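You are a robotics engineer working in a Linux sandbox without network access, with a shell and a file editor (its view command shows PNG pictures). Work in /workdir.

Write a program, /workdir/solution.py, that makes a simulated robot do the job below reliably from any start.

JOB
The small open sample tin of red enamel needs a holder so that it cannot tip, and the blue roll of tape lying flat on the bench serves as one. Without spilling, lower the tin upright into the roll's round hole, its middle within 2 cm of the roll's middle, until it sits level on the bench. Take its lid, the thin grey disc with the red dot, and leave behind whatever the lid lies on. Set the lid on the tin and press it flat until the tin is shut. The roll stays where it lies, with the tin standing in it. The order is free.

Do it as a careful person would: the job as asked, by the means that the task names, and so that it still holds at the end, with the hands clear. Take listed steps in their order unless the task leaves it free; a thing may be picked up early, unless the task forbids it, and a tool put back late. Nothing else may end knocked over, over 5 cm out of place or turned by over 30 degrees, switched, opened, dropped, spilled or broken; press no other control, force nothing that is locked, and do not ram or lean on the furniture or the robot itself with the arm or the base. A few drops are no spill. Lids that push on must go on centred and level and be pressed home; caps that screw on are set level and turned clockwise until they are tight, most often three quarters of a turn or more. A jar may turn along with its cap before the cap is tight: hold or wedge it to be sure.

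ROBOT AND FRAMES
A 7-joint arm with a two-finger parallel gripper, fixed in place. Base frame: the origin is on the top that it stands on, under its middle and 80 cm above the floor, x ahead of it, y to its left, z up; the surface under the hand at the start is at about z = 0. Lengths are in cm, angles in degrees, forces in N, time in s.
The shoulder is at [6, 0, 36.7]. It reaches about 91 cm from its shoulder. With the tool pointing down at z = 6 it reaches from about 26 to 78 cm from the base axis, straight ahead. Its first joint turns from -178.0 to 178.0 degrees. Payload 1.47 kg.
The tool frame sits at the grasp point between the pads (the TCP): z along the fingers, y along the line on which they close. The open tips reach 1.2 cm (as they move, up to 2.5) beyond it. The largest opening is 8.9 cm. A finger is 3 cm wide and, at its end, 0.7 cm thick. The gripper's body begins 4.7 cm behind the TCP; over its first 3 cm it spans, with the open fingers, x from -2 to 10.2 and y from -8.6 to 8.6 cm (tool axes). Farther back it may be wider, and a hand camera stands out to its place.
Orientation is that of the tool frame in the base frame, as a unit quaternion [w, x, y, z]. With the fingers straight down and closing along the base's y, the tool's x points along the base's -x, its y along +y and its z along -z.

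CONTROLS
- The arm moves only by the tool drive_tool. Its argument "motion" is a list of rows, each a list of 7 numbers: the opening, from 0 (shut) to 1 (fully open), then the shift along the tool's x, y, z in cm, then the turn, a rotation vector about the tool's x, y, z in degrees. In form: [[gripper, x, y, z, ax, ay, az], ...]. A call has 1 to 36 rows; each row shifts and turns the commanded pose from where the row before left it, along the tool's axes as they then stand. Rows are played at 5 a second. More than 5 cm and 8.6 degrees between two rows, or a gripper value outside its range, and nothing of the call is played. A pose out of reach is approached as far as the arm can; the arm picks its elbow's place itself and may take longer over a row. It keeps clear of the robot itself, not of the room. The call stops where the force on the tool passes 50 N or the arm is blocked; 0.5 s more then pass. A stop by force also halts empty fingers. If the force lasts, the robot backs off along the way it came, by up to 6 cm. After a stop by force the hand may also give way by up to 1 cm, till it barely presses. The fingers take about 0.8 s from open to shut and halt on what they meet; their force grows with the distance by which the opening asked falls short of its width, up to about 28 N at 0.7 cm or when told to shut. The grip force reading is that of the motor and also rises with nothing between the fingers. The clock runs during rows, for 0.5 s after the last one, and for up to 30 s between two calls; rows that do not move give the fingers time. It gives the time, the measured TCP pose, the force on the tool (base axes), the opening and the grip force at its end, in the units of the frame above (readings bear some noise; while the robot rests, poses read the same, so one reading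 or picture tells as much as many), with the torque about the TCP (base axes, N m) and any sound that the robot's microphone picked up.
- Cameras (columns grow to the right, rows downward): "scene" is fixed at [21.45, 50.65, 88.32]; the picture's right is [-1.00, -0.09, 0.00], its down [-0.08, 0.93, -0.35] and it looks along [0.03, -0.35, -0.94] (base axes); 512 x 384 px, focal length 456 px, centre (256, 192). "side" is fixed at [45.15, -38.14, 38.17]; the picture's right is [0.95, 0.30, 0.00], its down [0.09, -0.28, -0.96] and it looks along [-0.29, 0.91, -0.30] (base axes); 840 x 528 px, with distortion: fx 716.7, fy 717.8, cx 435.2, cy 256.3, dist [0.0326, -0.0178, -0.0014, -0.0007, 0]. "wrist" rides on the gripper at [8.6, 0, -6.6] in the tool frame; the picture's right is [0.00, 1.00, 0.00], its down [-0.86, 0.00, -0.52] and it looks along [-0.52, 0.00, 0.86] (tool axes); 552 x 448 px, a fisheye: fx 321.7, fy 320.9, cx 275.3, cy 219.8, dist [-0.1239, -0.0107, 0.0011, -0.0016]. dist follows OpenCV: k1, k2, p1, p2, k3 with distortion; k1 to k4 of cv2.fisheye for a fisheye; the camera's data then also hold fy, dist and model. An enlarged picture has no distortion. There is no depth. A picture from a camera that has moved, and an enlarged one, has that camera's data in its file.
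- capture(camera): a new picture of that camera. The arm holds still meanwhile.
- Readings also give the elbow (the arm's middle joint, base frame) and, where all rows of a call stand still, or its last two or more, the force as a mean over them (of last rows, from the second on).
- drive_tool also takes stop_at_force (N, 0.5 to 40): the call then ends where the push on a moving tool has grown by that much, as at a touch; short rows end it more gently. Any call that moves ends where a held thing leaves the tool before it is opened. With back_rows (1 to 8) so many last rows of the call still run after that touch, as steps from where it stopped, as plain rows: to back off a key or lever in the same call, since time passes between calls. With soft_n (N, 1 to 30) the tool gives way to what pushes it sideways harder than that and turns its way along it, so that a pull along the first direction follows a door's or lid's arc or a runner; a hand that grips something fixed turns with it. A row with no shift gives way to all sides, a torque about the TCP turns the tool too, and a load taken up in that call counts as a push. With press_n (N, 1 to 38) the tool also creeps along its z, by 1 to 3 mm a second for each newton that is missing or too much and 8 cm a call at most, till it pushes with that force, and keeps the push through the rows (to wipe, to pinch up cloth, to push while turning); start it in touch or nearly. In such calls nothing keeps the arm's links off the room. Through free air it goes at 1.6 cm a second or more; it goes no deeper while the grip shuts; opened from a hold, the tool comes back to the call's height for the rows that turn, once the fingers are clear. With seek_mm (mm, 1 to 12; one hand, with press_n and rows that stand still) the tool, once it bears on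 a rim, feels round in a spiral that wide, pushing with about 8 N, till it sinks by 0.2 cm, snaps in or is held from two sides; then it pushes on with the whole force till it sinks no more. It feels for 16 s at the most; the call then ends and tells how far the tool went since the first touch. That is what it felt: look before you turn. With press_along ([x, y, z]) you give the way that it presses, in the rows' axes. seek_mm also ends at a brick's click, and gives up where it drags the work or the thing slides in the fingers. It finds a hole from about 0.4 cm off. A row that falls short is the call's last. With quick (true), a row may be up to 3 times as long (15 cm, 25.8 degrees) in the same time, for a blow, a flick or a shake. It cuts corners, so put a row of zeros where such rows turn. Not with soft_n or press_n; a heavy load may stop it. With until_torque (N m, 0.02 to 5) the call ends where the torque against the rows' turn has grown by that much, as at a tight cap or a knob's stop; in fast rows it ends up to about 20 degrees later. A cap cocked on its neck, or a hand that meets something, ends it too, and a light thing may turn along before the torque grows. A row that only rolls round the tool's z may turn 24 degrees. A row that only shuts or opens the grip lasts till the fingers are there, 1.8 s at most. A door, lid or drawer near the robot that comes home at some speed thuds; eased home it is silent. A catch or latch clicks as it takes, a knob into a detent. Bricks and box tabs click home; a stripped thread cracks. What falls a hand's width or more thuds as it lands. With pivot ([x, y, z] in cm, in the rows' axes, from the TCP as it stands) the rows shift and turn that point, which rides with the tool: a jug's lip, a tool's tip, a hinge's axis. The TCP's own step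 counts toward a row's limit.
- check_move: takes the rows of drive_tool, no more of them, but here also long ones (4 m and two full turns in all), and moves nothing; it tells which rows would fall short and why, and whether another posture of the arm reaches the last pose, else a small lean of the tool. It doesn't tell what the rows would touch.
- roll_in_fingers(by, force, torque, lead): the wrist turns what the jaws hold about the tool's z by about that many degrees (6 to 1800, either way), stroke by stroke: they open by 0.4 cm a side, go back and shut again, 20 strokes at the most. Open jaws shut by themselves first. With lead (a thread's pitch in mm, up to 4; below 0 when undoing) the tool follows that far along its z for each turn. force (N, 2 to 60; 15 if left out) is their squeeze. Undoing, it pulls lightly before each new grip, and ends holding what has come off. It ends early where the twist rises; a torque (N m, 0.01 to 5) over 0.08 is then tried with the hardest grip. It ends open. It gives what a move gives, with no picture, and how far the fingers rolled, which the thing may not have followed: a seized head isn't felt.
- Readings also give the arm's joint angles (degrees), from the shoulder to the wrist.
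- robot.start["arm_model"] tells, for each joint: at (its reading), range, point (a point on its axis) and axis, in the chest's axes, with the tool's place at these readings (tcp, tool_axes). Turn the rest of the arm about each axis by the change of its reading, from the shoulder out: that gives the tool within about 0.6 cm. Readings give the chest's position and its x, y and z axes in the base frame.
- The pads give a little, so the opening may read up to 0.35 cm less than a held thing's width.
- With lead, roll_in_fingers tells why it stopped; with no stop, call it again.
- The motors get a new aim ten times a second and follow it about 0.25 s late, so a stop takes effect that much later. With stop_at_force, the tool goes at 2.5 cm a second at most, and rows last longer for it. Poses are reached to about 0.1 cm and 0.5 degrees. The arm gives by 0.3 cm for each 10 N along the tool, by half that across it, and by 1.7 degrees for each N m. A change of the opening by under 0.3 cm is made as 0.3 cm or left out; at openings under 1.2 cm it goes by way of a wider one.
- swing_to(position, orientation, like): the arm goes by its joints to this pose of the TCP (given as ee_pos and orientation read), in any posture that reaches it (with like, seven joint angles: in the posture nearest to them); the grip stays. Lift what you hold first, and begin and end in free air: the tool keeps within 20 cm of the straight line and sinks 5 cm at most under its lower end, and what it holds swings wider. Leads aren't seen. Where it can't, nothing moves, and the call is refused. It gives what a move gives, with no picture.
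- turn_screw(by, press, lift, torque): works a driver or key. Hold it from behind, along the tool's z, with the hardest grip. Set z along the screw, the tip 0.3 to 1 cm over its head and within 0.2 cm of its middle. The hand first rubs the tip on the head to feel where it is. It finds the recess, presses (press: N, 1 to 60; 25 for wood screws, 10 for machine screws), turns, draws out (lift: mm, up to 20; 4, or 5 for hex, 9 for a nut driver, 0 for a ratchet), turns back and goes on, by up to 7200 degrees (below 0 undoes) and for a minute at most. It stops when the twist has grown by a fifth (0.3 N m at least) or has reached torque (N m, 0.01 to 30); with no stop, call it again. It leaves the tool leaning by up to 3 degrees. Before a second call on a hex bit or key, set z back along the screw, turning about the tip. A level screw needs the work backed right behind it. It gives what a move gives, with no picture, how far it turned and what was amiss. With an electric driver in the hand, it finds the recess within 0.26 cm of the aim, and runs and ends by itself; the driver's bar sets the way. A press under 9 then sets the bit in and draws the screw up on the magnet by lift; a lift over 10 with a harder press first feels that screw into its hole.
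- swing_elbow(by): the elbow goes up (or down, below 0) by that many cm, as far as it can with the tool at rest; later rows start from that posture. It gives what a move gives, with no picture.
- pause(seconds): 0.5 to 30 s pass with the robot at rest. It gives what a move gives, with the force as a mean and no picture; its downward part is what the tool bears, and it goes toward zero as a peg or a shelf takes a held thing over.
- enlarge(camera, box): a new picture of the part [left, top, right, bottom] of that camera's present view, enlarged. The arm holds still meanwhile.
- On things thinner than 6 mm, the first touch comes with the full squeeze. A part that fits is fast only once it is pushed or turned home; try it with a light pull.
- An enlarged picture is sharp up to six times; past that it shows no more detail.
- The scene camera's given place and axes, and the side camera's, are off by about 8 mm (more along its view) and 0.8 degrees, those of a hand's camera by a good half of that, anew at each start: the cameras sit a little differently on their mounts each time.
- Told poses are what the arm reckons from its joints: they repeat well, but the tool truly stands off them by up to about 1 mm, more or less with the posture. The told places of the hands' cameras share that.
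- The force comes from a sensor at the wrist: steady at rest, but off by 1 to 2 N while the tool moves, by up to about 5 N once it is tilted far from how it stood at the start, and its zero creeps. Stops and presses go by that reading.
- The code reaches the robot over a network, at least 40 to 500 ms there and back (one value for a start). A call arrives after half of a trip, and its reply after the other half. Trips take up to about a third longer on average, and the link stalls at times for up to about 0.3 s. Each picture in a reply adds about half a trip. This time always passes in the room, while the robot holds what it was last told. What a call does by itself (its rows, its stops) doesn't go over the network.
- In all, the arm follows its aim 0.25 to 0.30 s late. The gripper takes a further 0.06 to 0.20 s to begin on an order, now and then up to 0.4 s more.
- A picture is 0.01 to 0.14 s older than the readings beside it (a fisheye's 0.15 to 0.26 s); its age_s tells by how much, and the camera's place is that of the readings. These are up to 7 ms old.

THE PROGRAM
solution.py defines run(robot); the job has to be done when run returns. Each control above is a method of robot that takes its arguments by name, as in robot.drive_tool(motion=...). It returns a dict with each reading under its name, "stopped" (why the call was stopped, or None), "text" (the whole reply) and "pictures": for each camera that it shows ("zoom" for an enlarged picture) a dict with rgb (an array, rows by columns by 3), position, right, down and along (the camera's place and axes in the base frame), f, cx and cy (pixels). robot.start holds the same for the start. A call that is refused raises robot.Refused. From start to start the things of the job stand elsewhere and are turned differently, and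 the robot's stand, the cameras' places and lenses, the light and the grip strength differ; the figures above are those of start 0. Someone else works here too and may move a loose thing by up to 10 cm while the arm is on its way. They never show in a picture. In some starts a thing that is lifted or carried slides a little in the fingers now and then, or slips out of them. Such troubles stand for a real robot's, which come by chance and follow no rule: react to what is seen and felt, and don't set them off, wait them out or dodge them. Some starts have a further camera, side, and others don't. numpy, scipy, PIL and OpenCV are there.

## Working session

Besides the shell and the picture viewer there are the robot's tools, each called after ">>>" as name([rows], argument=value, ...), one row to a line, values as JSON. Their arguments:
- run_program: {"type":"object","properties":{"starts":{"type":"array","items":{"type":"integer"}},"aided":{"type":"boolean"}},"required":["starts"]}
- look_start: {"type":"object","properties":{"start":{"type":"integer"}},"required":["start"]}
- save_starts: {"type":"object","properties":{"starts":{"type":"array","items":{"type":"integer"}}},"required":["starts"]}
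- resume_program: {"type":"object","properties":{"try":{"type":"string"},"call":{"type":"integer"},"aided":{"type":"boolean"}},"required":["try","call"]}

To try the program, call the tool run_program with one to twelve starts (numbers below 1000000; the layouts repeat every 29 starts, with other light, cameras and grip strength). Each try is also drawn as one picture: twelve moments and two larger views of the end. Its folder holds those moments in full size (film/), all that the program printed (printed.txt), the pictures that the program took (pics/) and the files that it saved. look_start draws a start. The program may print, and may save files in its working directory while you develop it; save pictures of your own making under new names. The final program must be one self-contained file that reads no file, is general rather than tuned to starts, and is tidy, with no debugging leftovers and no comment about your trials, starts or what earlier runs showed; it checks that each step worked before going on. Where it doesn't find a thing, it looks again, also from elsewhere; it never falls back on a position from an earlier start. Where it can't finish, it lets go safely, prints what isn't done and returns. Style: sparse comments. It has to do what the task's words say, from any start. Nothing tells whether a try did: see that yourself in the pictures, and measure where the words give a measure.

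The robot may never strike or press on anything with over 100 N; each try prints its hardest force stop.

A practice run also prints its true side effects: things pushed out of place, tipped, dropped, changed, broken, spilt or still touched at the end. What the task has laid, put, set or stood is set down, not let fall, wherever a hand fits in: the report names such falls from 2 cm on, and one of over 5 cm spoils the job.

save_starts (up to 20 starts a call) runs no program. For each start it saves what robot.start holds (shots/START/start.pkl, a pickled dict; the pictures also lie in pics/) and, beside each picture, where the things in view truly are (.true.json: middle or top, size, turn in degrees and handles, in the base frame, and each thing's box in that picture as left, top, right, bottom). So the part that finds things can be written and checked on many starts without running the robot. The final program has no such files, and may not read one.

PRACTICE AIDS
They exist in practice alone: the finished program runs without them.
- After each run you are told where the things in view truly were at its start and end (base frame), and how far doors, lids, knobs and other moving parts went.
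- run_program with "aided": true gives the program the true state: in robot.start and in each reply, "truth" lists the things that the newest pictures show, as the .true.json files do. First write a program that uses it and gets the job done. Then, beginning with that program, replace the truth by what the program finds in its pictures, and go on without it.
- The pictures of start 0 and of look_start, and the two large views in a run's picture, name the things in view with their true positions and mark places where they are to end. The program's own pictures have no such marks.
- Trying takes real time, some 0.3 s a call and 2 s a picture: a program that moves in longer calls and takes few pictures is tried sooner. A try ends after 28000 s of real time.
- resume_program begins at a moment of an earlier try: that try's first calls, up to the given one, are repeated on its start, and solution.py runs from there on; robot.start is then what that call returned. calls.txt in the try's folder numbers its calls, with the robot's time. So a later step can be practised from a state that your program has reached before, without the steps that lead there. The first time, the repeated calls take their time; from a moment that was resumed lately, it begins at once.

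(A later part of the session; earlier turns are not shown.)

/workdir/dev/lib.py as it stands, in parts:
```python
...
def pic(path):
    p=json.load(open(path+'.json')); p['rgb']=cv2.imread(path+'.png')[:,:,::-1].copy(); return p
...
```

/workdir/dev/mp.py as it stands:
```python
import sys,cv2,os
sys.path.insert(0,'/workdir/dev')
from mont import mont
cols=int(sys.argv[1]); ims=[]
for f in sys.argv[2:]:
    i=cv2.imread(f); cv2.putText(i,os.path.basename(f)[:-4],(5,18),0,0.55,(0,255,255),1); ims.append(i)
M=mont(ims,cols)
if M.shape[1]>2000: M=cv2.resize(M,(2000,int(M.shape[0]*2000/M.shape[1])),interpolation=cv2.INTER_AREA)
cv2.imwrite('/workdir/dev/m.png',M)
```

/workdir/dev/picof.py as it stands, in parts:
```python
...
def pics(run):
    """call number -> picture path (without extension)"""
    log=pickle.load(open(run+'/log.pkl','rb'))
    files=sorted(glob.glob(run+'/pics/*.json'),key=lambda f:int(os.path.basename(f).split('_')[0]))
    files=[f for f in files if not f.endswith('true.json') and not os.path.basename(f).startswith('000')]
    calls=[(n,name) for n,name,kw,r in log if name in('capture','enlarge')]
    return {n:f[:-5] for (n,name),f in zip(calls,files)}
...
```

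```bash
cd /workdir && python3 dev/summ.py 016; awk '/^7[0-9] /{p=1} /^190 /{p=0} p' runs/016_start116/trace.txt | grep -v "measure lid C\|in_hand\|TRUE lid" | cut -c1-130 | head -150
```

```text
016_start116 [('small enamel tin', [40.2, 17.9, 8.2], [40.1, 18.1, 4.3], '123'), ('lid', [40.1, 18.0, 12.0], [39.9, 18.1, 8.1], '123'), ('small enamel tin', [40.1, 18.1, 4.3], [40.1, 17.8, 3.6], '124'), ('lid', [39.9, 18.1, 8.1], [40.2, 17.9, 7.4], '124')] fit0.012 no-tin aim_at_tin-None T snap@21 no-roll aim_at_roll-None F aim_at_roll-None aim_at_roll-None F no-roll F F F T F2.4 | hand 1.4 1.4 1.4 -1.8 -1.6 -1.6 -1.7 -1.3 -1.9 -1.0 -1.3 -1.6 -1.1 -1.4 -1.1 -1.3 -1.2 -1.7 -1.7 -1.7 -1.6 -1.5 -1.6 -1.6 -1.7 -1.7 -1.7 -1.7 -1.6 -1.7 -1.6
016_start117  fit0.022 aim_at_tin-None T snap@23 no-roll aim_at_roll-None aim_at_roll-None T F2.4 | hand 1.4 1.3 1.3 -2.0 -2.0 -2.0 -2.0 -2.0 -2.0 -2.0
016_start118  fit0.003 aim_at_tin-None T snap@20 no-roll aim_at_roll-None aim_at_roll-None T F2.3 | hand 1.4 1.4 1.4 -2.0 -2.0 -2.0 -2.0 -2.0 -1.9 -2.0
016_start119  fit0.013 aim_at_tin-None T snap@21 no-roll aim_at_roll-None T F2.6 | hand 1.4 1.3 1.4 -1.9 -1.9 -2.0 -1.9 -1.9 -1.9
016_start122  fit0.006 aim_at_tin-None T snap@23 no-roll aim_at_roll-None no-roll aim_at_roll-None aim_at_roll-None T F2.4 | hand 1.4 1.5 1.4 -1.9 -1.9 -1.9 -2.0 -1.9 -2.0 -2.0 -2.0
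016_start123  fit0.006 aim_at_tin-None T snap@20 no-roll aim_at_roll-None T F2.5 | hand 1.4 1.4 1.4 -1.8 -1.8 -1.8 -1.8 -1.8 -1.8
016_start125  fit0.008 T snap@28 no-roll aim_at_roll-None aim_at_roll-None T F2.6 | hand 1.4 1.4 1.4 -1.9 -1.9 -1.9 -1.9 -1.9 -1.9 -1.8
016_start132  fit0.013 aim_at_tin-None T snap@24 no-roll aim_at_roll-None aim_at_roll-None T F2.3 | hand 1.5 1.5 1.5 -1.9 -1.9 -1.8 -1.8 -1.8 -1.8 -1.8
016_start138  fit0.007 no-tin aim_at_tin-None T snap@20 no-roll aim_at_roll-None T F3.0 | hand 1.4 1.3 1.3 -1.9 -1.9 -2.0 -2.0 -2.0 -2.0
016_start140  fit0.005 aim_at_tin-None T snap@24 aim_at_roll-None no-lid aim_at_roll-None no-lid T F3.0 | hand 1.4 1.4 1.4 -1.9 -2.0 1.6 1.6 -1.9 -1.9 1.7 1.7 -2.0 -2.0 -2.0 -2.0 -2.0
70 enlarge<measure<study enlarge {'camera': 'wrist', 'box': [192, 28, 355, 190]}
   >> measure roll C([42.53 35.68  2.53] n[0. 0.] 180) 
71 move<rise<travel<study 125.1 [39.77, 32.89, 18.6] F [0.0, -0.2, 0.1] w 8.88 0.1   | [0.03, -0.01, -0.01] [15.2, 14.1, 29.5, 126
72 move<travel<study 128.0 [38.01, 16.09, 18.52] F [-0.1, -0.3, 0.3] w 8.88 0.0   | [0.05, -0.02, -0.02] [4.8, -6.9, 22.3, 150.4, 
73 capture<follow<study capture {'camera': 'wrist'}
   >> follow lid True 
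74 enlarge<measure<study enlarge {'camera': 'wrist', 'box': [209, 117, 306, 213]}
75 move<travel<take_tin 132.4 [38.47, 17.47, 11.06] F [0.0, -0.2, 0.4] w 8.88 0.1   | [0.03, 0.0, 0.0] [6.5, 9.5, 20.3, 149.8, -9.
76 enlarge<measure<look_closer<take_tin enlarge {'camera': 'wrist', 'box': [204, 181, 348, 325]}
   >> look_closer ([38.47  17.529  7.456] [0. 0. 1.]) 
77 move<settle<take_tin 134.8 [38.44, 17.48, 10.04] F [0.0, -0.1, 0.2] w 8.88 0.0   | [0.01, 0.0, 0.0] [7.3, 11.6, 19.1, 149.7, -1
78 move<take_tin 138.1 [38.47, 17.54, 5.41] F [0.3, -0.2, 0.3] w 8.88 0.0   | [0.03, 0.05, 0.01] [13.3, 21.4, 11.2, 147.8, -20.1, 
79 jaws<grip<take_tin 139.9 [38.47, 17.55, 5.43] F [0.4, -0.1, 0.3] w 7.6 0.2   | [0.02, 0.07, 0.01] [13.3, 21.3, 11.2, 147.8, -20
80 jaws<grip<take_tin 142.0 [38.47, 17.55, 5.43] F [0.4, -0.2, 0.6] w 7.15 28.3   | [0.03, 0.06, 0.01] [13.3, 21.3, 11.2, 147.8, -
82 move<rise<take_tin 145.6 [38.45, 17.5, 9.3] F [-0.2, -0.1, -2.3] w 7.15 27.9   | [0.02, -0.03, -0.01] [8.2, 13.1, 17.8, 149.5, 
      TRUE small enamel tin ([38.5, 17.5, 7.4], 0)
84 move<rise<hold_at<carry_tin<aim_at_roll<lower_tin 147.8 [38.43, 17.5, 9.41] F [-0.1, -0.1, -2.2] w 7.15 27.6   | [0.03, -0.02, 
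      TRUE small enamel tin ([38.5, 17.5, 7.6], 0)
85 move<hold_at<carry_tin<aim_at_roll<lower_tin 156.0 [45.37, 34.33, 9.38] F [0.1, -0.3, -2.1] w 7.15 28.1   | [0.05, 0.02, -0.01]
      TRUE small enamel tin ([45.4, 34.3, 7.5], 0)
      TRUE small enamel tin ([45.4, 34.4, 7.6], 0)
87 move<hold_at<carry_tin<aim_at_roll<lower_tin 161.7 [48.77, 43.99, 9.32] F [0.1, 0.0, -1.7] w 7.15 28.0   | [0.01, 0.0, 0.01] [3
      TRUE small enamel tin ([48.8, 44.0, 7.5], 0)
88 enlarge<measure<aim_at_roll<lower_tin enlarge {'camera': 'wrist', 'box': [173, 108, 388, 323]}
   >> measure roll None 
89 capture<follow<aim_at_roll<lower_tin capture {'camera': 'wrist'}
   >> follow roll True 
   >> aim_at_roll None 
91 move<hold_at<carry_tin<aim_at_roll<lower_tin 168.6 [43.14, 35.7, 9.21] F [0.1, 0.0, -2.3] w 7.15 28.0   | [0.0, 0.02, -0.02] [2
      TRUE small enamel tin ([43.2, 35.7, 7.4], 0)
92 enlarge<measure<aim_at_roll<lower_tin enlarge {'camera': 'wrist', 'box': [171, 105, 387, 320]}
   >> measure roll C([42.5  35.72  2.53] n[0. 0.] 78) 
   >> aim_at_roll [42.498 35.717  2.53 ] 
      TRUE small enamel tin ([43.2, 35.7, 7.3], 0)
94 move<settle<set_down<lower_tin 171.4 [43.74, 35.95, 9.15] F [0.1, -0.1, -2.1] w 7.15 28.1   | [0.01, 0.01, 0.0] [26.3, 33.3, 17
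      TRUE small enamel tin ([43.8, 36.0, 7.3], 0)
95 move<settle<set_down<lower_tin 172.9 [43.81, 36.06, 9.21] F [-0.1, 0.0, -2.4] w 7.15 27.5   | [0.0, -0.03, -0.01] [26.3, 33.4, 
      TRUE small enamel tin ([43.9, 36.1, 7.4], 0)
96 move<set_down<lower_tin 176.2 [43.83, 36.01, 7.94] F [0.0, 0.1, -2.2] w 7.15 27.9 stopped in row 12: the force on the tool chan
      TRUE small enamel tin ([43.9, 36.1, 6.1], 0)
98 move<set_down<lower_tin 179.4 [43.76, 36.01, 9.86] F [0.0, 0.0, -2.2] w 7.15 27.8   | [0.01, 0.01, -0.02] [26.2, 32.4, 17.7, 11
      TRUE small enamel tin ([43.8, 36.0, 8.0], 0)
   >> set_down False 
      TRUE small enamel tin ([43.8, 36.1, 8.0], 0)
100 move<rise<hold_at<carry_tin<aim_at_roll<lower_tin 181.6 [43.77, 36.03, 10.28] F [0.0, 0.0, -2.2] w 7.15 27.9   | [0.01, -0.01,
      TRUE small enamel tin ([43.8, 36.1, 8.5], 0)
101 move<hold_at<carry_tin<aim_at_roll<lower_tin 182.8 [44.44, 36.23, 10.22] F [0.2, 0.2, -2.1] w 7.15 27.4   | [-0.02, 0.02, 0.0]
      TRUE small enamel tin ([44.5, 36.3, 8.4], 0)
102 enlarge<measure<aim_at_roll<lower_tin enlarge {'camera': 'wrist', 'box': [192, 127, 389, 323]}
   >> measure roll C([43.1  36.45  2.53] n[0. 0.] 55) 
   >> aim_at_roll None 
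104 move<hold_at<carry_tin<aim_at_roll<lower_tin 185.3 [44.49, 36.74, 9.8] F [0.2, -0.1, -2.0] w 7.15 28.0   | [0.03, 0.02, -0.01]
      TRUE small enamel tin ([44.5, 36.8, 8.0], 0)
105 enlarge<measure<aim_at_roll<lower_tin enlarge {'camera': 'wrist', 'box': [184, 117, 390, 323]}
   >> measure roll C([42.47 35.74  2.53] n[0. 0.] 47) 
   >> aim_at_roll None 
107 move<hold_at<carry_tin<aim_at_roll<lower_tin 188.1 [43.39, 35.82, 9.46] F [0.1, 0.1, -2.2] w 7.15 27.3   | [0.0, 0.03, -0.02] 
      TRUE small enamel tin ([43.4, 35.8, 7.6], 0)
108 enlarge<measure<aim_at_roll<lower_tin enlarge {'camera': 'wrist', 'box': [175, 112, 385, 322]}
   >> measure roll C([42.49 35.72  2.53] n[0. 0.] 64) 
   >> aim_at_roll [42.492 35.723  2.53 ] 
110 move<level<set_down<lower_tin 191.0 [43.43, 35.83, 9.5] F [0.2, -0.3, -2.3] w 7.15 27.8   | [0.05, 0.03, -0.01] [27.6, 31.7, 1
      TRUE small enamel tin ([43.5, 35.9, 7.7], 1)
112 move<settle<set_down<lower_tin 193.2 [43.61, 35.96, 9.13] F [0.1, 0.0, -2.2] w 7.15 27.8   | [0.01, 0.02, 0.0] [28.3, 32.5, 15
      TRUE small enamel tin ([43.7, 36.0, 7.3], 2)
113 move<set_down<lower_tin 196.3 [43.63, 35.95, 7.93] F [-0.1, 0.1, -2.2] w 7.15 28.2 stopped in row 11: the force on the tool ch
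      TRUE small enamel tin ([43.7, 36.0, 6.1], 2)
115 move<set_down<lower_tin 199.5 [43.64, 35.93, 9.75] F [0.0, 0.0, -2.3] w 7.15 28.3   | [0.02, 0.01, -0.02] [28.1, 31.6, 15.9, 1
      TRUE small enamel tin ([43.7, 36.0, 7.9], 2)
   >> set_down False 
117 move<hold_at<carry_tin<aim_at_roll<lower_tin 201.3 [43.68, 36.04, 9.88] F [0.0, 0.2, -2.4] w 7.15 27.6   | [-0.01, 0.01, -0.01
      TRUE small enamel tin ([43.8, 36.0, 8.1], 2)
118 enlarge<measure<aim_at_roll<lower_tin enlarge {'camera': 'wrist', 'box': [184, 121, 387, 323]}
      TRUE small enamel tin ([43.8, 36.0, 8.0], 2)
   >> measure roll None 
119 capture<follow<aim_at_roll<lower_tin capture {'camera': 'wrist'}
   >> follow roll True 
121 move<rise<hold_at<let_go_safely 204.8 [43.68, 36.03, 10.09] F [0.2, 0.1, -2.4] w 7.15 27.5   | [0.01, 0.03, -0.01] [28.1, 31.3
      TRUE small enamel tin ([43.8, 36.0, 8.3], 2)
122 move<hold_at<let_go_safely 208.7 [40.05, 17.95, 10.11] F [0.4, 0.2, -2.3] w 7.15 27.8   | [-0.03, 0.06, -0.01] [11.0, 12.9, 15
      TRUE small enamel tin ([40.2, 17.9, 8.2], 2)
123 move<let_go_safely 213.9 [39.92, 18.06, 6.12] F [0.1, 0.1, -2.2] w 7.15 27.5   | [0.0, 0.01, 0.0] [16.0, 20.9, 8.9, 146.3, -21
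      TRUE small enamel tin ([40.1, 18.1, 4.3], 2)
124 jaws<let_go<let_go_safely 215.6 [39.9, 18.02, 6.11] F [0.2, 0.0, 0.3] w 8.0 0.0   | [0.02, 0.02, -0.01] [15.9, 20.9, 8.9, 146.
      TRUE small enamel tin ([40.1, 17.8, 3.6], 0)
125 jaws<let_go<let_go_safely 217.3 [39.91, 18.02, 6.1] F [0.0, -0.1, 0.3] w 8.88 0.1   | [0.03, 0.01, 0.0] [15.9, 20.9, 8.9, 146.
126 move<rise<let_go_safely 220.1 [39.99, 17.98, 13.04] F [0.0, 0.1, 0.3] w 8.88 0.1   | [-0.02, 0.01, -0.01] [9.6, 7.0, 17.8, 148
127 move<rise<travel<study 221.8 [39.93, 18.0, 17.04] F [0.2, 0.1, -0.1] w 8.88 0.0   | [0.0, 0.03, -0.02] [9.3, -0.4, 19.1, 147.5
128 move<travel<study 225.4 [40.03, 32.97, 17.07] F [0.2, 0.2, 0.3] w 8.88 0.1   | [-0.02, 0.04, -0.02] [16.9, 16.3, 27.5, 127.0, 
129 capture<follow<study capture {'camera': 'wrist'}
   >> follow roll True 
130 enlarge<measure<study enlarge {'camera': 'wrist', 'box': [190, 32, 351, 193]}
   >> measure roll C([42.53 35.7   2.53] n[0. 0.] 180) 
131 move<rise<travel<study 228.2 [40.01, 33.0, 18.44] F [0.1, -0.1, 0.2] w 8.88 0.0   | [0.03, 0.03, 0.0] [16.4, 14.5, 28.1, 126.5
132 move<travel<study 231.3 [34.84, 15.65, 18.47] F [0.4, 0.0, 0.2] w 8.88 0.0   | [-0.01, 0.07, 0.0] [8.5, -13.2, 21.1, 156.6, 8.
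133 capture<follow<study capture {'camera': 'wrist'}
   >> follow lid True 
134 enlarge<measure<study enlarge {'camera': 'wrist', 'box': [236, 45, 340, 149]}
135 move<travel<take_tin 235.6 [39.98, 17.81, 11.2] F [0.2, 0.0, 0.4] w 8.88 0.0   | [0.0, 0.03, 0.0] [6.5, 11.3, 19.7, 146.8, -9.
136 enlarge<measure<look_closer<take_tin enlarge {'camera': 'wrist', 'box': [206, 177, 350, 321]}
   >> look_closer ([40.074 17.808  7.487] [0. 0. 1.]) 
137 move<settle<take_tin 238.0 [39.98, 17.89, 10.15] F [0.2, 0.1, 0.3] w 8.88 0.1   | [0.01, 0.04, -0.01] [7.3, 13.4, 18.5, 146.6,
138 move<settle<take_tin 239.5 [40.08, 17.85, 10.02] F [0.0, -0.1, 0.2] w 8.88 0.1   | [0.01, 0.0, 0.0] [4.1, 14.0, 21.3, 146.3, -
139 move<take_tin 242.9 [40.03, 17.78, 5.5] F [-0.1, 0.0, 0.6] w 8.88 0.1   | [0.0, 0.0, -0.01] [9.9, 22.9, 13.6, 144.7, -22.3, 14
140 jaws<grip<take_tin 244.4 [40.01, 17.78, 5.51] F [-0.2, 0.1, 0.5] w 7.6 0.0   | [-0.01, -0.03, 0.0] [9.9, 22.9, 13.6, 144.7, -2
141 jaws<grip<take_tin 246.6 [40.01, 17.79, 5.52] F [-0.2, 0.6, 0.7] w 7.08 27.7   | [-0.03, -0.03, 0.0] [10.0, 22.9, 13.6, 144.7,
143 move<rise<take_tin 250.1 [40.03, 17.76, 9.36] F [0.1, -0.1, -2.2] w 7.08 27.8   | [0.03, 0.02, -0.01] [5.0, 15.2, 20.0, 146.3,
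      TRUE small enamel tin ([40.1, 17.8, 7.4], 0)
145 move<hold_at<carry_tin<aim_at_roll<lower_tin 254.9 [41.36, 25.67, 9.34] F [-0.2, 0.1, -2.3] w 7.08 28.0   | [0.0, -0.02, 0.0] 
      TRUE small enamel tin ([41.5, 25.7, 7.4], 0)
147 move<hold_at<carry_tin<aim_at_roll<lower_tin 260.6 [42.67, 35.77, 9.36] F [0.1, -0.3, -2.0] w 7.08 27.9   | [0.05, 0.01, -0.01
      TRUE small enamel tin ([42.8, 35.8, 7.4], 0)
148 enlarge<measure<aim_at_roll<lower_tin enlarge {'camera': 'wrist', 'box': [169, 97, 386, 314]}
   >> measure roll C([42.5  35.7   2.53] n[0. 0.] 88) 
   >> aim_at_roll [42.496 35.698  2.53 ] 
      TRUE small enamel tin ([42.8, 35.8, 7.5], 0)
150 move<settle<set_down<lower_tin 263.4 [42.99, 35.89, 8.95] F [0.0, -0.1, -1.9] w 7.08 27.4   | [0.02, -0.01, -0.01] [25.4, 33.0
      TRUE small enamel tin ([43.1, 35.9, 7.0], 0)
151 move<settle<set_down<lower_tin 265.0 [43.08, 35.84, 8.89] F [0.2, -0.1, -2.3] w 7.08 28.5   | [0.02, 0.04, -0.01] [25.4, 33.2,
      TRUE small enamel tin ([43.2, 35.9, 6.9], 0)
152 move<settle<set_down<lower_tin 266.5 [43.16, 35.77, 8.79] F [0.1, 0.2, -2.1] w 7.08 28.3   | [-0.02, 0.03, -0.01] [25.3, 33.3,
      TRUE small enamel tin ([43.3, 35.8, 6.9], 0)
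153 move<set_down<lower_tin 269.3 [43.13, 35.74, 7.99] F [0.0, -0.1, -1.9] w 7.08 27.5 stopped in row 9: the force on the tool cha
      TRUE small enamel tin ([43.2, 35.8, 6.1], 0)
155 move<set_down<lower_tin 271.6 [43.13, 35.72, 9.29] F [0.0, -0.1, -2.1] w 7.08 28.1   | [0.03, 0.0, -0.02] [25.2, 32.5, 18.7, 1
      TRUE small enamel tin ([43.2, 35.7, 7.4], 0)
   >> set_down False 
157 move<hold_at<carry_tin<aim_at_roll<lower_tin 273.4 [43.06, 35.88, 9.45] F [0.0, 0.0, -2.0] w 7.08 27.8   | [0.01, 0.0, -0.01] 
      TRUE small enamel tin ([43.2, 35.9, 7.5], 0)
158 enlarge<measure<aim_at_roll<lower_tin enlarge {'camera': 'wrist', 'box': [173, 105, 387, 318]}
   >> measure roll C([42.48 35.73  2.53] n[0. 0.] 75) 
   >> aim_at_roll [42.485 35.728  2.53 ] 
160 move<settle<set_down<lower_tin 276.2 [42.75, 35.94, 8.79] F [0.1, 0.0, -2.1] w 7.08 28.2   | [0.0, 0.0, -0.01] [25.7, 33.0, 18
      TRUE small enamel tin ([42.9, 36.0, 6.9], 0)
161 move<settle<set_down<lower_tin 277.8 [42.9, 35.83, 8.74] F [0.2, 0.0, -2.3] w 7.08 27.8   | [0.0, 0.04, -0.01] [25.6, 33.2, 18
      TRUE small enamel tin ([43.0, 35.9, 6.8], 0)
162 move<set_down<lower_tin 280.5 [42.93, 35.9, 7.97] F [0.2, 0.0, -1.6] w 7.08 27.9 stopped in row 9: the force on the tool chang
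      TRUE small enamel tin ([43.0, 35.9, 6.1], 0)
164 move<set_down<lower_tin 282.9 [42.89, 35.84, 9.38] F [-0.1, 0.0, -2.0] w 7.08 27.7   | [0.01, -0.02, -0.03] [25.4, 32.3, 18.7,
      TRUE small enamel tin ([43.0, 35.9, 7.5], 0)
   >> set_down False 
166 move<hold_at<carry_tin<aim_at_roll<lower_tin 284.6 [42.73, 35.8, 9.29] F [0.0, -0.1, -2.0] w 7.08 27.9   | [0.02, 0.0, -0.02] 
      TRUE small enamel tin ([42.8, 35.8, 7.4], 0)
167 enlarge<measure<aim_at_roll<lower_tin enlarge {'camera': 'wrist', 'box': [169, 99, 386, 316]}
   >> measure roll C([42.48 35.75  2.53] n[0. 0.] 87) 
   >> aim_at_roll [42.479 35.749  2.53 ] 
169 move<settle<set_down<lower_tin 287.5 [42.88, 35.8, 8.64] F [0.2, -0.1, -2.1] w 7.08 27.6   | [0.03, 0.04, -0.01] [25.8, 33.2, 
      TRUE small enamel tin ([43.0, 35.8, 6.7], 0)
170 move<settle<set_down<lower_tin 289.0 [42.87, 35.8, 8.64] F [0.2, -0.2, -2.0] w 7.08 27.8   | [0.05, 0.05, -0.01] [25.8, 33.2, 
171 move<settle<set_down<lower_tin 290.6 [43.02, 35.83, 8.68] F [0.2, -0.1, -2.1] w 7.08 28.0   | [0.02, 0.03, -0.01] [25.7, 33.3,
```

```bash
cd /workdir && grep -n "fit_mount\|calibrate" runs/016_start116/trace.txt | cut -c1-200; awk '/^2[0-9] /{p=1} p' runs/016_start116/trace.txt | grep -A1 -B0 "^[0-9]* enlarge" | grep -v "^--" | paste - - | sed -e 's/enlarge {.*box.: //' | grep "lid" | cut -c1-170
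```

```text
4:3 move<travel<study<calibrate 10.7 [41.96, 36.59, 19.95] F [-0.1, -0.3, 0.3] w 8.88 0.1   | [0.03, -0.01, -0.01] [24.0, 19.1, 22.7, 116.5, -9.7, 46.5, 7.1]
8:4 move<travel<study<calibrate 12.2 [42.01, 36.51, 17.01] F [0.1, -0.1, 0.2] w 8.88 0.0   | [0.02, 0.0, -0.01] [24.8, 22.2, 21.6, 117.7, -12.1, 42.2, 8.3]
9:5 capture<follow<study<calibrate capture {'camera': 'wrist'}
11:6 enlarge<measure<study<calibrate enlarge {'camera': 'wrist', 'box': [210, 83, 365, 237]}
13:7 move<calibrate 17.9 [41.43, 37.35, 15.03] F [0.0, 0.0, 0.1] w 8.88 0.0   | [0.01, 0.0, 0.0] [40.3, 23.4, 6.4, 117.8, -3.9, 39.1, 89.8]
14:8 enlarge<calibrate enlarge {'camera': 'wrist', 'box': [174, 46, 375, 247]}
15:9 move<calibrate 22.8 [41.49, 34.69, 15.01] F [0.0, -0.1, 0.1] w 8.88 0.2   | [0.01, -0.01, 0.0] [24.0, 21.8, 20.7, 122.2, -12.4, 37.8, 8.9]
16:10 enlarge<calibrate enlarge {'camera': 'wrist', 'box': [175, 46, 375, 247]}
17:11 move<calibrate 27.9 [44.18, 34.51, 15.05] F [-0.2, -0.1, 0.3] w 8.88 0.1   | [0.03, -0.02, 0.0] [7.4, 28.5, 36.5, 117.1, -25.2, 42.0, -69.6]
18:12 enlarge<calibrate enlarge {'camera': 'wrist', 'box': [174, 46, 375, 246]}
19:13 move<calibrate 32.9 [45.08, 38.17, 26.1] F [0.1, 0.0, -0.1] w 8.88 0.1   | [0.01, 0.02, -0.02] [21.0, 19.7, 26.2, 105.0, -10.4, 57.4, 7.1]
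20:14 enlarge<calibrate enlarge {'camera': 'wrist', 'box': [211, 97, 339, 225]}
21:   >> fit_mount roll ([-0.087  0.44   0.259 -0.028 -0.023  1.127] [42.52  35.715  2.53 ] 0.012)
22:   >> calibrate None [-0.087  0.44   0.259 -0.028 -0.023  1.127]
20 enlarge<measure<study<take_lid [217, 74, 322, 178]}	   >> measure lid C([22.65 48.05  6.58] n[0.004 0.003] 180) 
22 enlarge<measure<look_closer<take_lid [207, 177, 348, 318]}	   >> measure lid C([22.58 48.06  6.52] n[0.004 0.009] 180) 
29 enlarge<measure<in_hand<grip<take_lid [196, 206, 359, 370]}	   >> measure lid C([22.59 48.06  6.5 ] n[0.    0.013] 180) 
35 enlarge<measure<aim_at_tin<seat_lid [167, 17, 380, 230]}	   >> measure tin None 
41 enlarge<measure<aim_at_tin<seat_lid [170, 13, 384, 227]}	   >> measure tin C([38.6  17.64  6.75] n[0. 0.] 180) 
43 enlarge<measure<aim_at_tin<seat_lid [176, 127, 379, 331]}	   >> measure tin C([38.6  17.72  6.75] n[0. 0.] 52) 
44 enlarge<measure<in_hand<level<set_down<seat_lid [195, 205, 360, 370]}	   >> measure lid C([38.27 17.5   9.58] n[0.012 0.003] 180) 
47 enlarge<measure<in_hand<set_down<seat_lid [196, 205, 360, 369]}	      TRUE lid ([38.6, 17.7, 7.5], 0)
51 enlarge<measure<seat_lid [211, 168, 344, 301]}	   >> measure lid C([38.61 17.63  7.62] n[0.016 0.009] 180) 
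74 enlarge<measure<study [209, 117, 306, 213]}	   >> measure lid C([38.52 17.54  7.54] n[0.016 0.004] 180) 
76 enlarge<measure<look_closer<take_tin [204, 181, 348, 325]}	   >> measure lid C([38.45 17.53  7.43] n[0.008 0.005] 180) 
81 enlarge<measure<in_hand<grip<take_tin [179, 261, 383, 448]}	   >> measure lid C([38.09 17.54  7.22] n[0.038 0.004] 138) 
83 enlarge<measure<in_hand<carry_tin<aim_at_roll [186, 266, 380, 448]}	   >> measure lid C([37.72 17.53 10.85] n[0.055 0.02 ] 121) 
90 enlarge<measure<in_hand<carry_tin<aim_at_roll [189, 271, 377, 448]}	   >> measure lid C([48.2  44.07 11.03] n[0.033 0.008] 125) 
92 enlarge<measure<aim_at_roll<lower_tin [171, 105, 387, 320]}	      TRUE lid ([43.2, 35.7, 11.1], 0)
97 enlarge<measure<in_hand<set_down<lower_tin [195, 273, 375, 448]}	   >> measure lid C([43.58 36.04  9.82] n[0.033 0.006] 159) 
103 enlarge<measure<in_hand<carry_tin<aim_at_roll [202, 280, 371, 448]}	   >> measure lid C([43.25 36.25 11.53] n[0.065 0.076] 124) 
106 enlarge<measure<in_hand<carry_tin<aim_at_roll [197, 276, 374, 448]}	      TRUE lid ([44.5, 36.8, 11.8], 0)
109 enlarge<measure<in_hand<level<set_down<lower_tin [191, 272, 377, 448]}	   >> measure lid C([41.88 35.87 10.51] n[0.086 0.082] 123) 
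111 enlarge<measure<in_hand<level<set_down<lower_tin [202, 278, 372, 448]}	   >> measure lid C([42.29 35.85 10.82] n[0.038 0.04 ] 123) 
114 enlarge<measure<in_hand<set_down<lower_tin [196, 275, 375, 448]}	   >> measure lid C([42.11 36.01  8.97] n[0.048 0.084] 125) 
116 enlarge<measure<in_hand<carry_tin<aim_at_roll [201, 279, 372, 448]}	   >> measure lid C([42.44 35.99 11.01] n[0.036 0.053] 122) 
120 enlarge<measure<in_hand<let_go_safely [196, 275, 373, 448]}	   >> measure lid C([42.22 36.06 10.99] n[0.05  0.073] 124) 
134 enlarge<measure<study [236, 45, 340, 149]}	   >> measure lid C([40.1  17.77  7.56] n[0.006 0.006] 180) 
136 enlarge<measure<look_closer<take_tin [206, 177, 350, 321]}	   >> measure lid C([40.04 17.83  7.44] n[0.004 0.003] 180) 
142 enlarge<measure<in_hand<grip<take_tin [178, 258, 382, 448]}	   >> measure lid C([39.71 17.75  7.2 ] n[0.037 0.013] 131) 
144 enlarge<measure<in_hand<carry_tin<aim_at_roll [186, 262, 380, 448]}	   >> measure lid C([39.76 17.72 11.07] n[0.039 0.009] 132) 
146 enlarge<measure<in_hand<carry_tin<aim_at_roll [186, 262, 381, 448]}	   >> measure lid C([41.11 25.63 11.01] n[0.04  0.013] 133) 
154 enlarge<measure<in_hand<set_down<lower_tin [189, 265, 378, 448]}	   >> measure lid C([42.57 35.72  9.52] n[0.049 0.025] 127) 
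156 enlarge<measure<in_hand<carry_tin<aim_at_roll [189, 266, 377, 448]}	   >> measure lid C([42.55 35.69 10.86] n[0.049 0.024] 126) 
159 enlarge<measure<in_hand<level<set_down<lower_tin [189, 267, 378, 448]}	   >> measure lid C([42.66 35.82 11.06] n[0.04  0.025] 130) 
163 enlarge<measure<in_hand<set_down<lower_tin [188, 263, 380, 448]}	      TRUE lid ([43.0, 35.9, 9.9], 0)
165 enlarge<measure<in_hand<carry_tin<aim_at_roll [187, 264, 381, 448]}	   >> measure lid C([42.51 35.85 11.04] n[0.037 0.021] 135) 
168 enlarge<measure<in_hand<level<set_down<lower_tin [186, 264, 378, 448]}	   >> measure lid C([42.43 35.78 11.03] n[0.032 0.017] 132) 
173 enlarge<measure<in_hand<set_down<lower_tin [185, 263, 380, 448]}	      TRUE lid ([43.0, 35.8, 9.9], 0)
175 enlarge<measure<in_hand<carry_tin<aim_at_roll [187, 264, 379, 448]}	   >> measure lid C([42.49 35.79 10.86] n[0.031 0.017] 131) 
178 enlarge<measure<in_hand<level<set_down<lower_tin [188, 266, 379, 448]}	   >> measure lid C([42.47 35.76 11.07] n[0.024 0.013] 132) 
181 enlarge<measure<in_hand<set_down<lower_tin [185, 263, 380, 448]}	      TRUE lid ([42.5, 35.9, 7.4], 0)
188 enlarge<measure<study [225, 70, 327, 172]}	   >> measure lid C([42.49 35.8   7.53] n[ 0.004 -0.001] 180) 
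```

```bash
cd /workdir && cat dev/picof.py dev/lib.py; python3 dev/mp.py 3 $(python3 dev/picof.py runs/016_start116 81 83 109 142 168 89)
```

```text
import sys,glob,pickle,json,os,numpy as np
def pics(run):
    """call number -> picture path (without extension)"""
    log=pickle.load(open(run+'/log.pkl','rb'))
    files=sorted(glob.glob(run+'/pics/*.json'),key=lambda f:int(os.path.basename(f).split('_')[0]))
    files=[f for f in files if not f.endswith('true.json') and not os.path.basename(f).startswith('000')]
    calls=[(n,name) for n,name,kw,r in log if name in('capture','enlarge')]
    return {n:f[:-5] for (n,name),f in zip(calls,files)}
if __name__=='__main__':
    P=pics(sys.argv[1]); print(' '.join(P[int(n)]+'.png' for n in sys.argv[2:]))
import json,cv2,numpy as np,types,sys
def load_src():
    m=types.ModuleType('m')
    exec(''.join(open('/workdir/src/'+f).read() for f in ('a_head.py','b_vision.py','c_arm.py','d_job.py')),m.__dict__)
    return m
def pic(path):
    p=json.load(open(path+'.json')); p['rgb']=cv2.imread(path+'.png')[:,:,::-1].copy(); return p
np.set_printoptions(precision=3,suppress=True,linewidth=200)
```

View /workdir/dev/m.png

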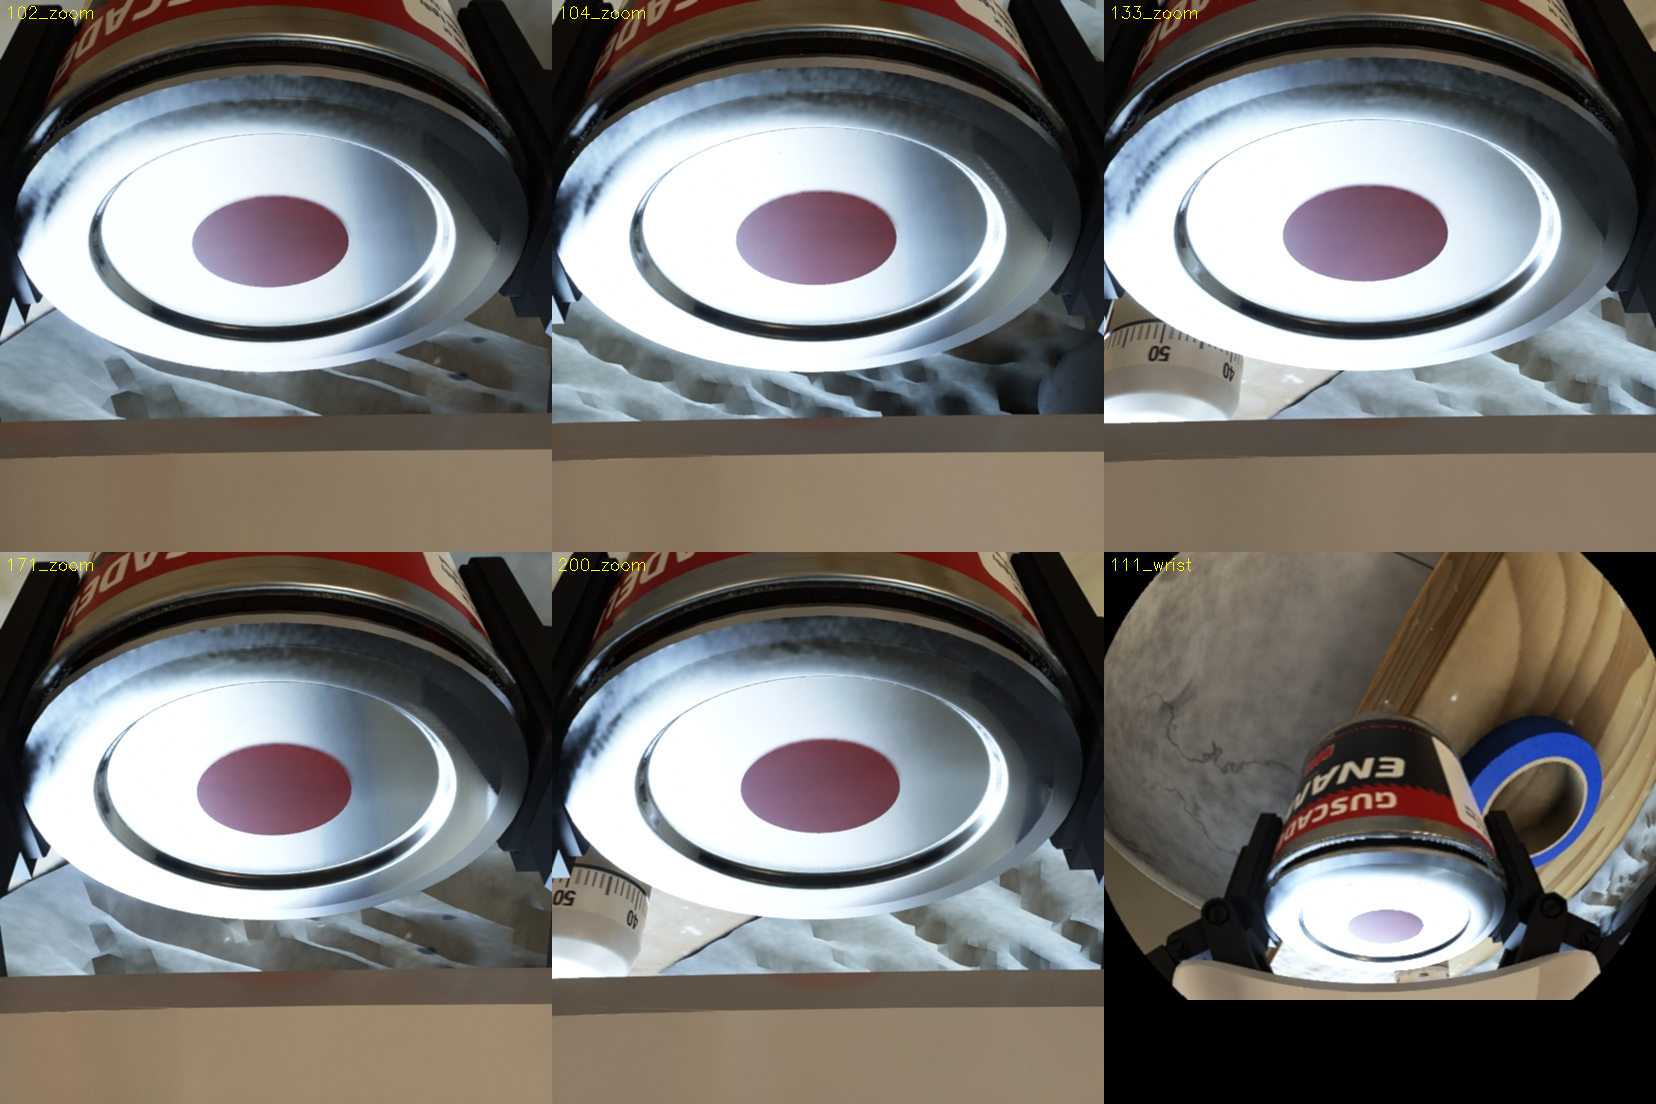

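```bash
cd /workdir && cat dev/t_reg.py; cat > dev/t_prof.py <<'EOF'
import sys; sys.path.insert(0,'dev')
from lib import *; from picof import pics
import matplotlib; matplotlib.use('Agg'); import matplotlib.pyplot as plt
P=pics('runs/016_start116')
fig,ax=plt.subplots(4,2,figsize=(14,12))
for i,n in enumerate((81,109,142,76)):
    p=pic(P[n]); im=p['rgb'].astype(float); print(im.shape)
    m=(im[...,0]-im[...,1]>25)
    h,w=m.shape
    m[:int(h*.25)]=0; m[int(h*.7):]=0
    ys,xs=np.nonzero(m); cy,cx=int(ys.mean()),int(xs.mean())
    for c,col in enumerate('rgb'):
        ax[i,0].plot(im[cy,cx-130:cx+130,c],col); ax[i,1].plot(im[cy-100:cy+100,cx,c],col)
    ax[i,0].plot(im[cy,cx-130:cx+130,0]-im[cy,cx-130:cx+130,1],'k'); ax[i,1].plot(im[cy-100:cy+100,cx,0]-im[cy-100:cy+100,cx,1],'k')
plt.tight_layout(); plt.savefig('dev/m.png',dpi=80)
EOF
python3 dev/t_prof.py
```

```text
import sys,re,glob,types,time; sys.path.insert(0,'dev')
from lib import *
from picof import pics
from multiprocessing import Pool
new=load_src()
old=types.ModuleType('o'); exec(''.join(open('old/src_v2/'+f).read() for f in ('a_head.py','b_vision.py')),old.__dict__)
def nums(s): return np.array(list(map(float,re.findall(r'-?\d+\.\d*(?:e-?\d+)?',s))))
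def one(run):
    out=[]
    P=pics(run); fix=None; n=None; true={}; cal=[]
    L=open(run+'/trace.txt').read().split('\n')
    for l in L[:260]:
        m=re.match(r'(\d+) (\S+)',l)
        if m: n,where=int(m[1]),m[2]
        if m and where=='enlarge<calibrate': cal.append(n)
        t=re.match(r'\s+TRUE (.*) \((\[.*\]), (.*)\)',l)
        if t: true[t[1]]=nums(t[2])
        if '>> fit_mount' in l:
            kind=l.split()[2]; v=nums(l); fix=v[:6]; c=v[6:9]; cs=[]
            for k in cal[-4:]:
                view=new.View(pic(P[k])); f=new.detect(view,kind,c[2],c,2.5,0.1)
                cs.append(new.fit_ring(view,kind,f,0.4,True))
            if all(cs):
                r=new.fit_mount(cs,kind); out.append(('cal',run,[len(x.pixels) for x in cs],np.abs(r[0]-fix).max().round(2),round(r[2],3)))
            else: out.append(('cal',run,'FAIL'))
        if '>> measure lid' in l:
            g=true['lid']+[0,0,.12]; p=pic(P[n])
            a=old.fit_dot(old.View(p,fix),g,2.5); b=new.fit_dot(new.View(p,fix),g,2.5,new.UP)
            if a and b: out.append(('dot',run,n,np.abs(a.centre-b.centre).max(),np.abs(a.normal-b.normal).max(),len(b.pixels)))
            else: out.append(('miss',run,n,a and a.centre,b and (b.centre,b.normal,len(b.pixels)),g))
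    return out
runs=sorted(glob.glob('runs/01[1-3]_start*'))
with Pool(4) as p: R=sum(p.map(one,runs),[])
for r in R:
    if r[0]=='miss' or (r[0]=='cal' and (r[2]=='FAIL' or min(r[2])<170 or r[3]>.3)) or (r[0]=='dot' and (r[3]>.03 or r[4]>.01 or r[5]<170)): print(r)
print(sum(r[0]=='dot' for r in R),sum(r[0]=='cal' for r in R))
cs=[]
for n in ('016','018','021','023'):
    v=new.View(pic(f'runs/013_start90/pics/{n}_zoom')); g=np.array([62.7,13.5,6.75])
    cs.append(new.fit_ring(v,'tin',new.detect(v,'tin',6.75,g,2.5,.1),.4,True))
print([len(c.pixels) for c in cs],new.fit_mount(cs,'tin'))Traceback (most recent call last):
  File "/workdir/dev/t_prof.py", line 3, in <module>
    import matplotlib; matplotlib.use('Agg'); import matplotlib.pyplot as plt
    ^^^^^^^^^^^^^^^^^
ModuleNotFoundError: No module named 'matplotlib'
```

```bash
cd /workdir && cat > dev/t_prof.py <<'EOF'
import sys; sys.path.insert(0,'dev')
from lib import *; from picof import pics
P=pics('runs/016_start116')
rows=[]
def plot(prof):
    img=np.full((280,780,3),255,np.uint8)
    x=np.linspace(0,779,len(prof))
    for c,col in enumerate([(0,0,255),(0,160,0),(255,0,0),(0,0,0)]):
        v=prof[:,c] if c<3 else prof[:,0]-prof[:,1]
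        cv2.polylines(img,[np.c_[x,265-v].astype(np.int32)],False,col,1)
    return img
for i,n in enumerate((81,109,142,76)):
    p=pic(P[n]); im=p['rgb'].astype(float); print(im.shape,{k:v for k,v in p.items() if k!='rgb'} if i==0 else '')
    m=(im[...,0]-im[...,1]>25)
    h,w=m.shape
    m[:int(h*.25)]=0; m[int(h*.7):]=0
    ys,xs=np.nonzero(m); cy,cx=int(ys.mean()),int(xs.mean())
    rows.append(np.hstack([plot(im[cy,cx-130:cx+130]),plot(im[cy-130:cy+130,cx])]))
cv2.imwrite('dev/m.png',np.vstack(rows))
EOF
python3 dev/t_prof.py
```

```text
(552, 552, 3) {'position': [46.84, 15.81, 12.09], 'right': [-0.2005, -0.9797, 0.0017], 'down': [-0.8391, 0.1727, 0.5157], 'along': [-0.5056, 0.1019, -0.8568], 'f': 578.7, 'cx': 257.2, 'cy': -74.8, 'age_s': 0.206}
(552, 552, 3) 
(552, 552, 3) 
(552, 552, 3) 
```

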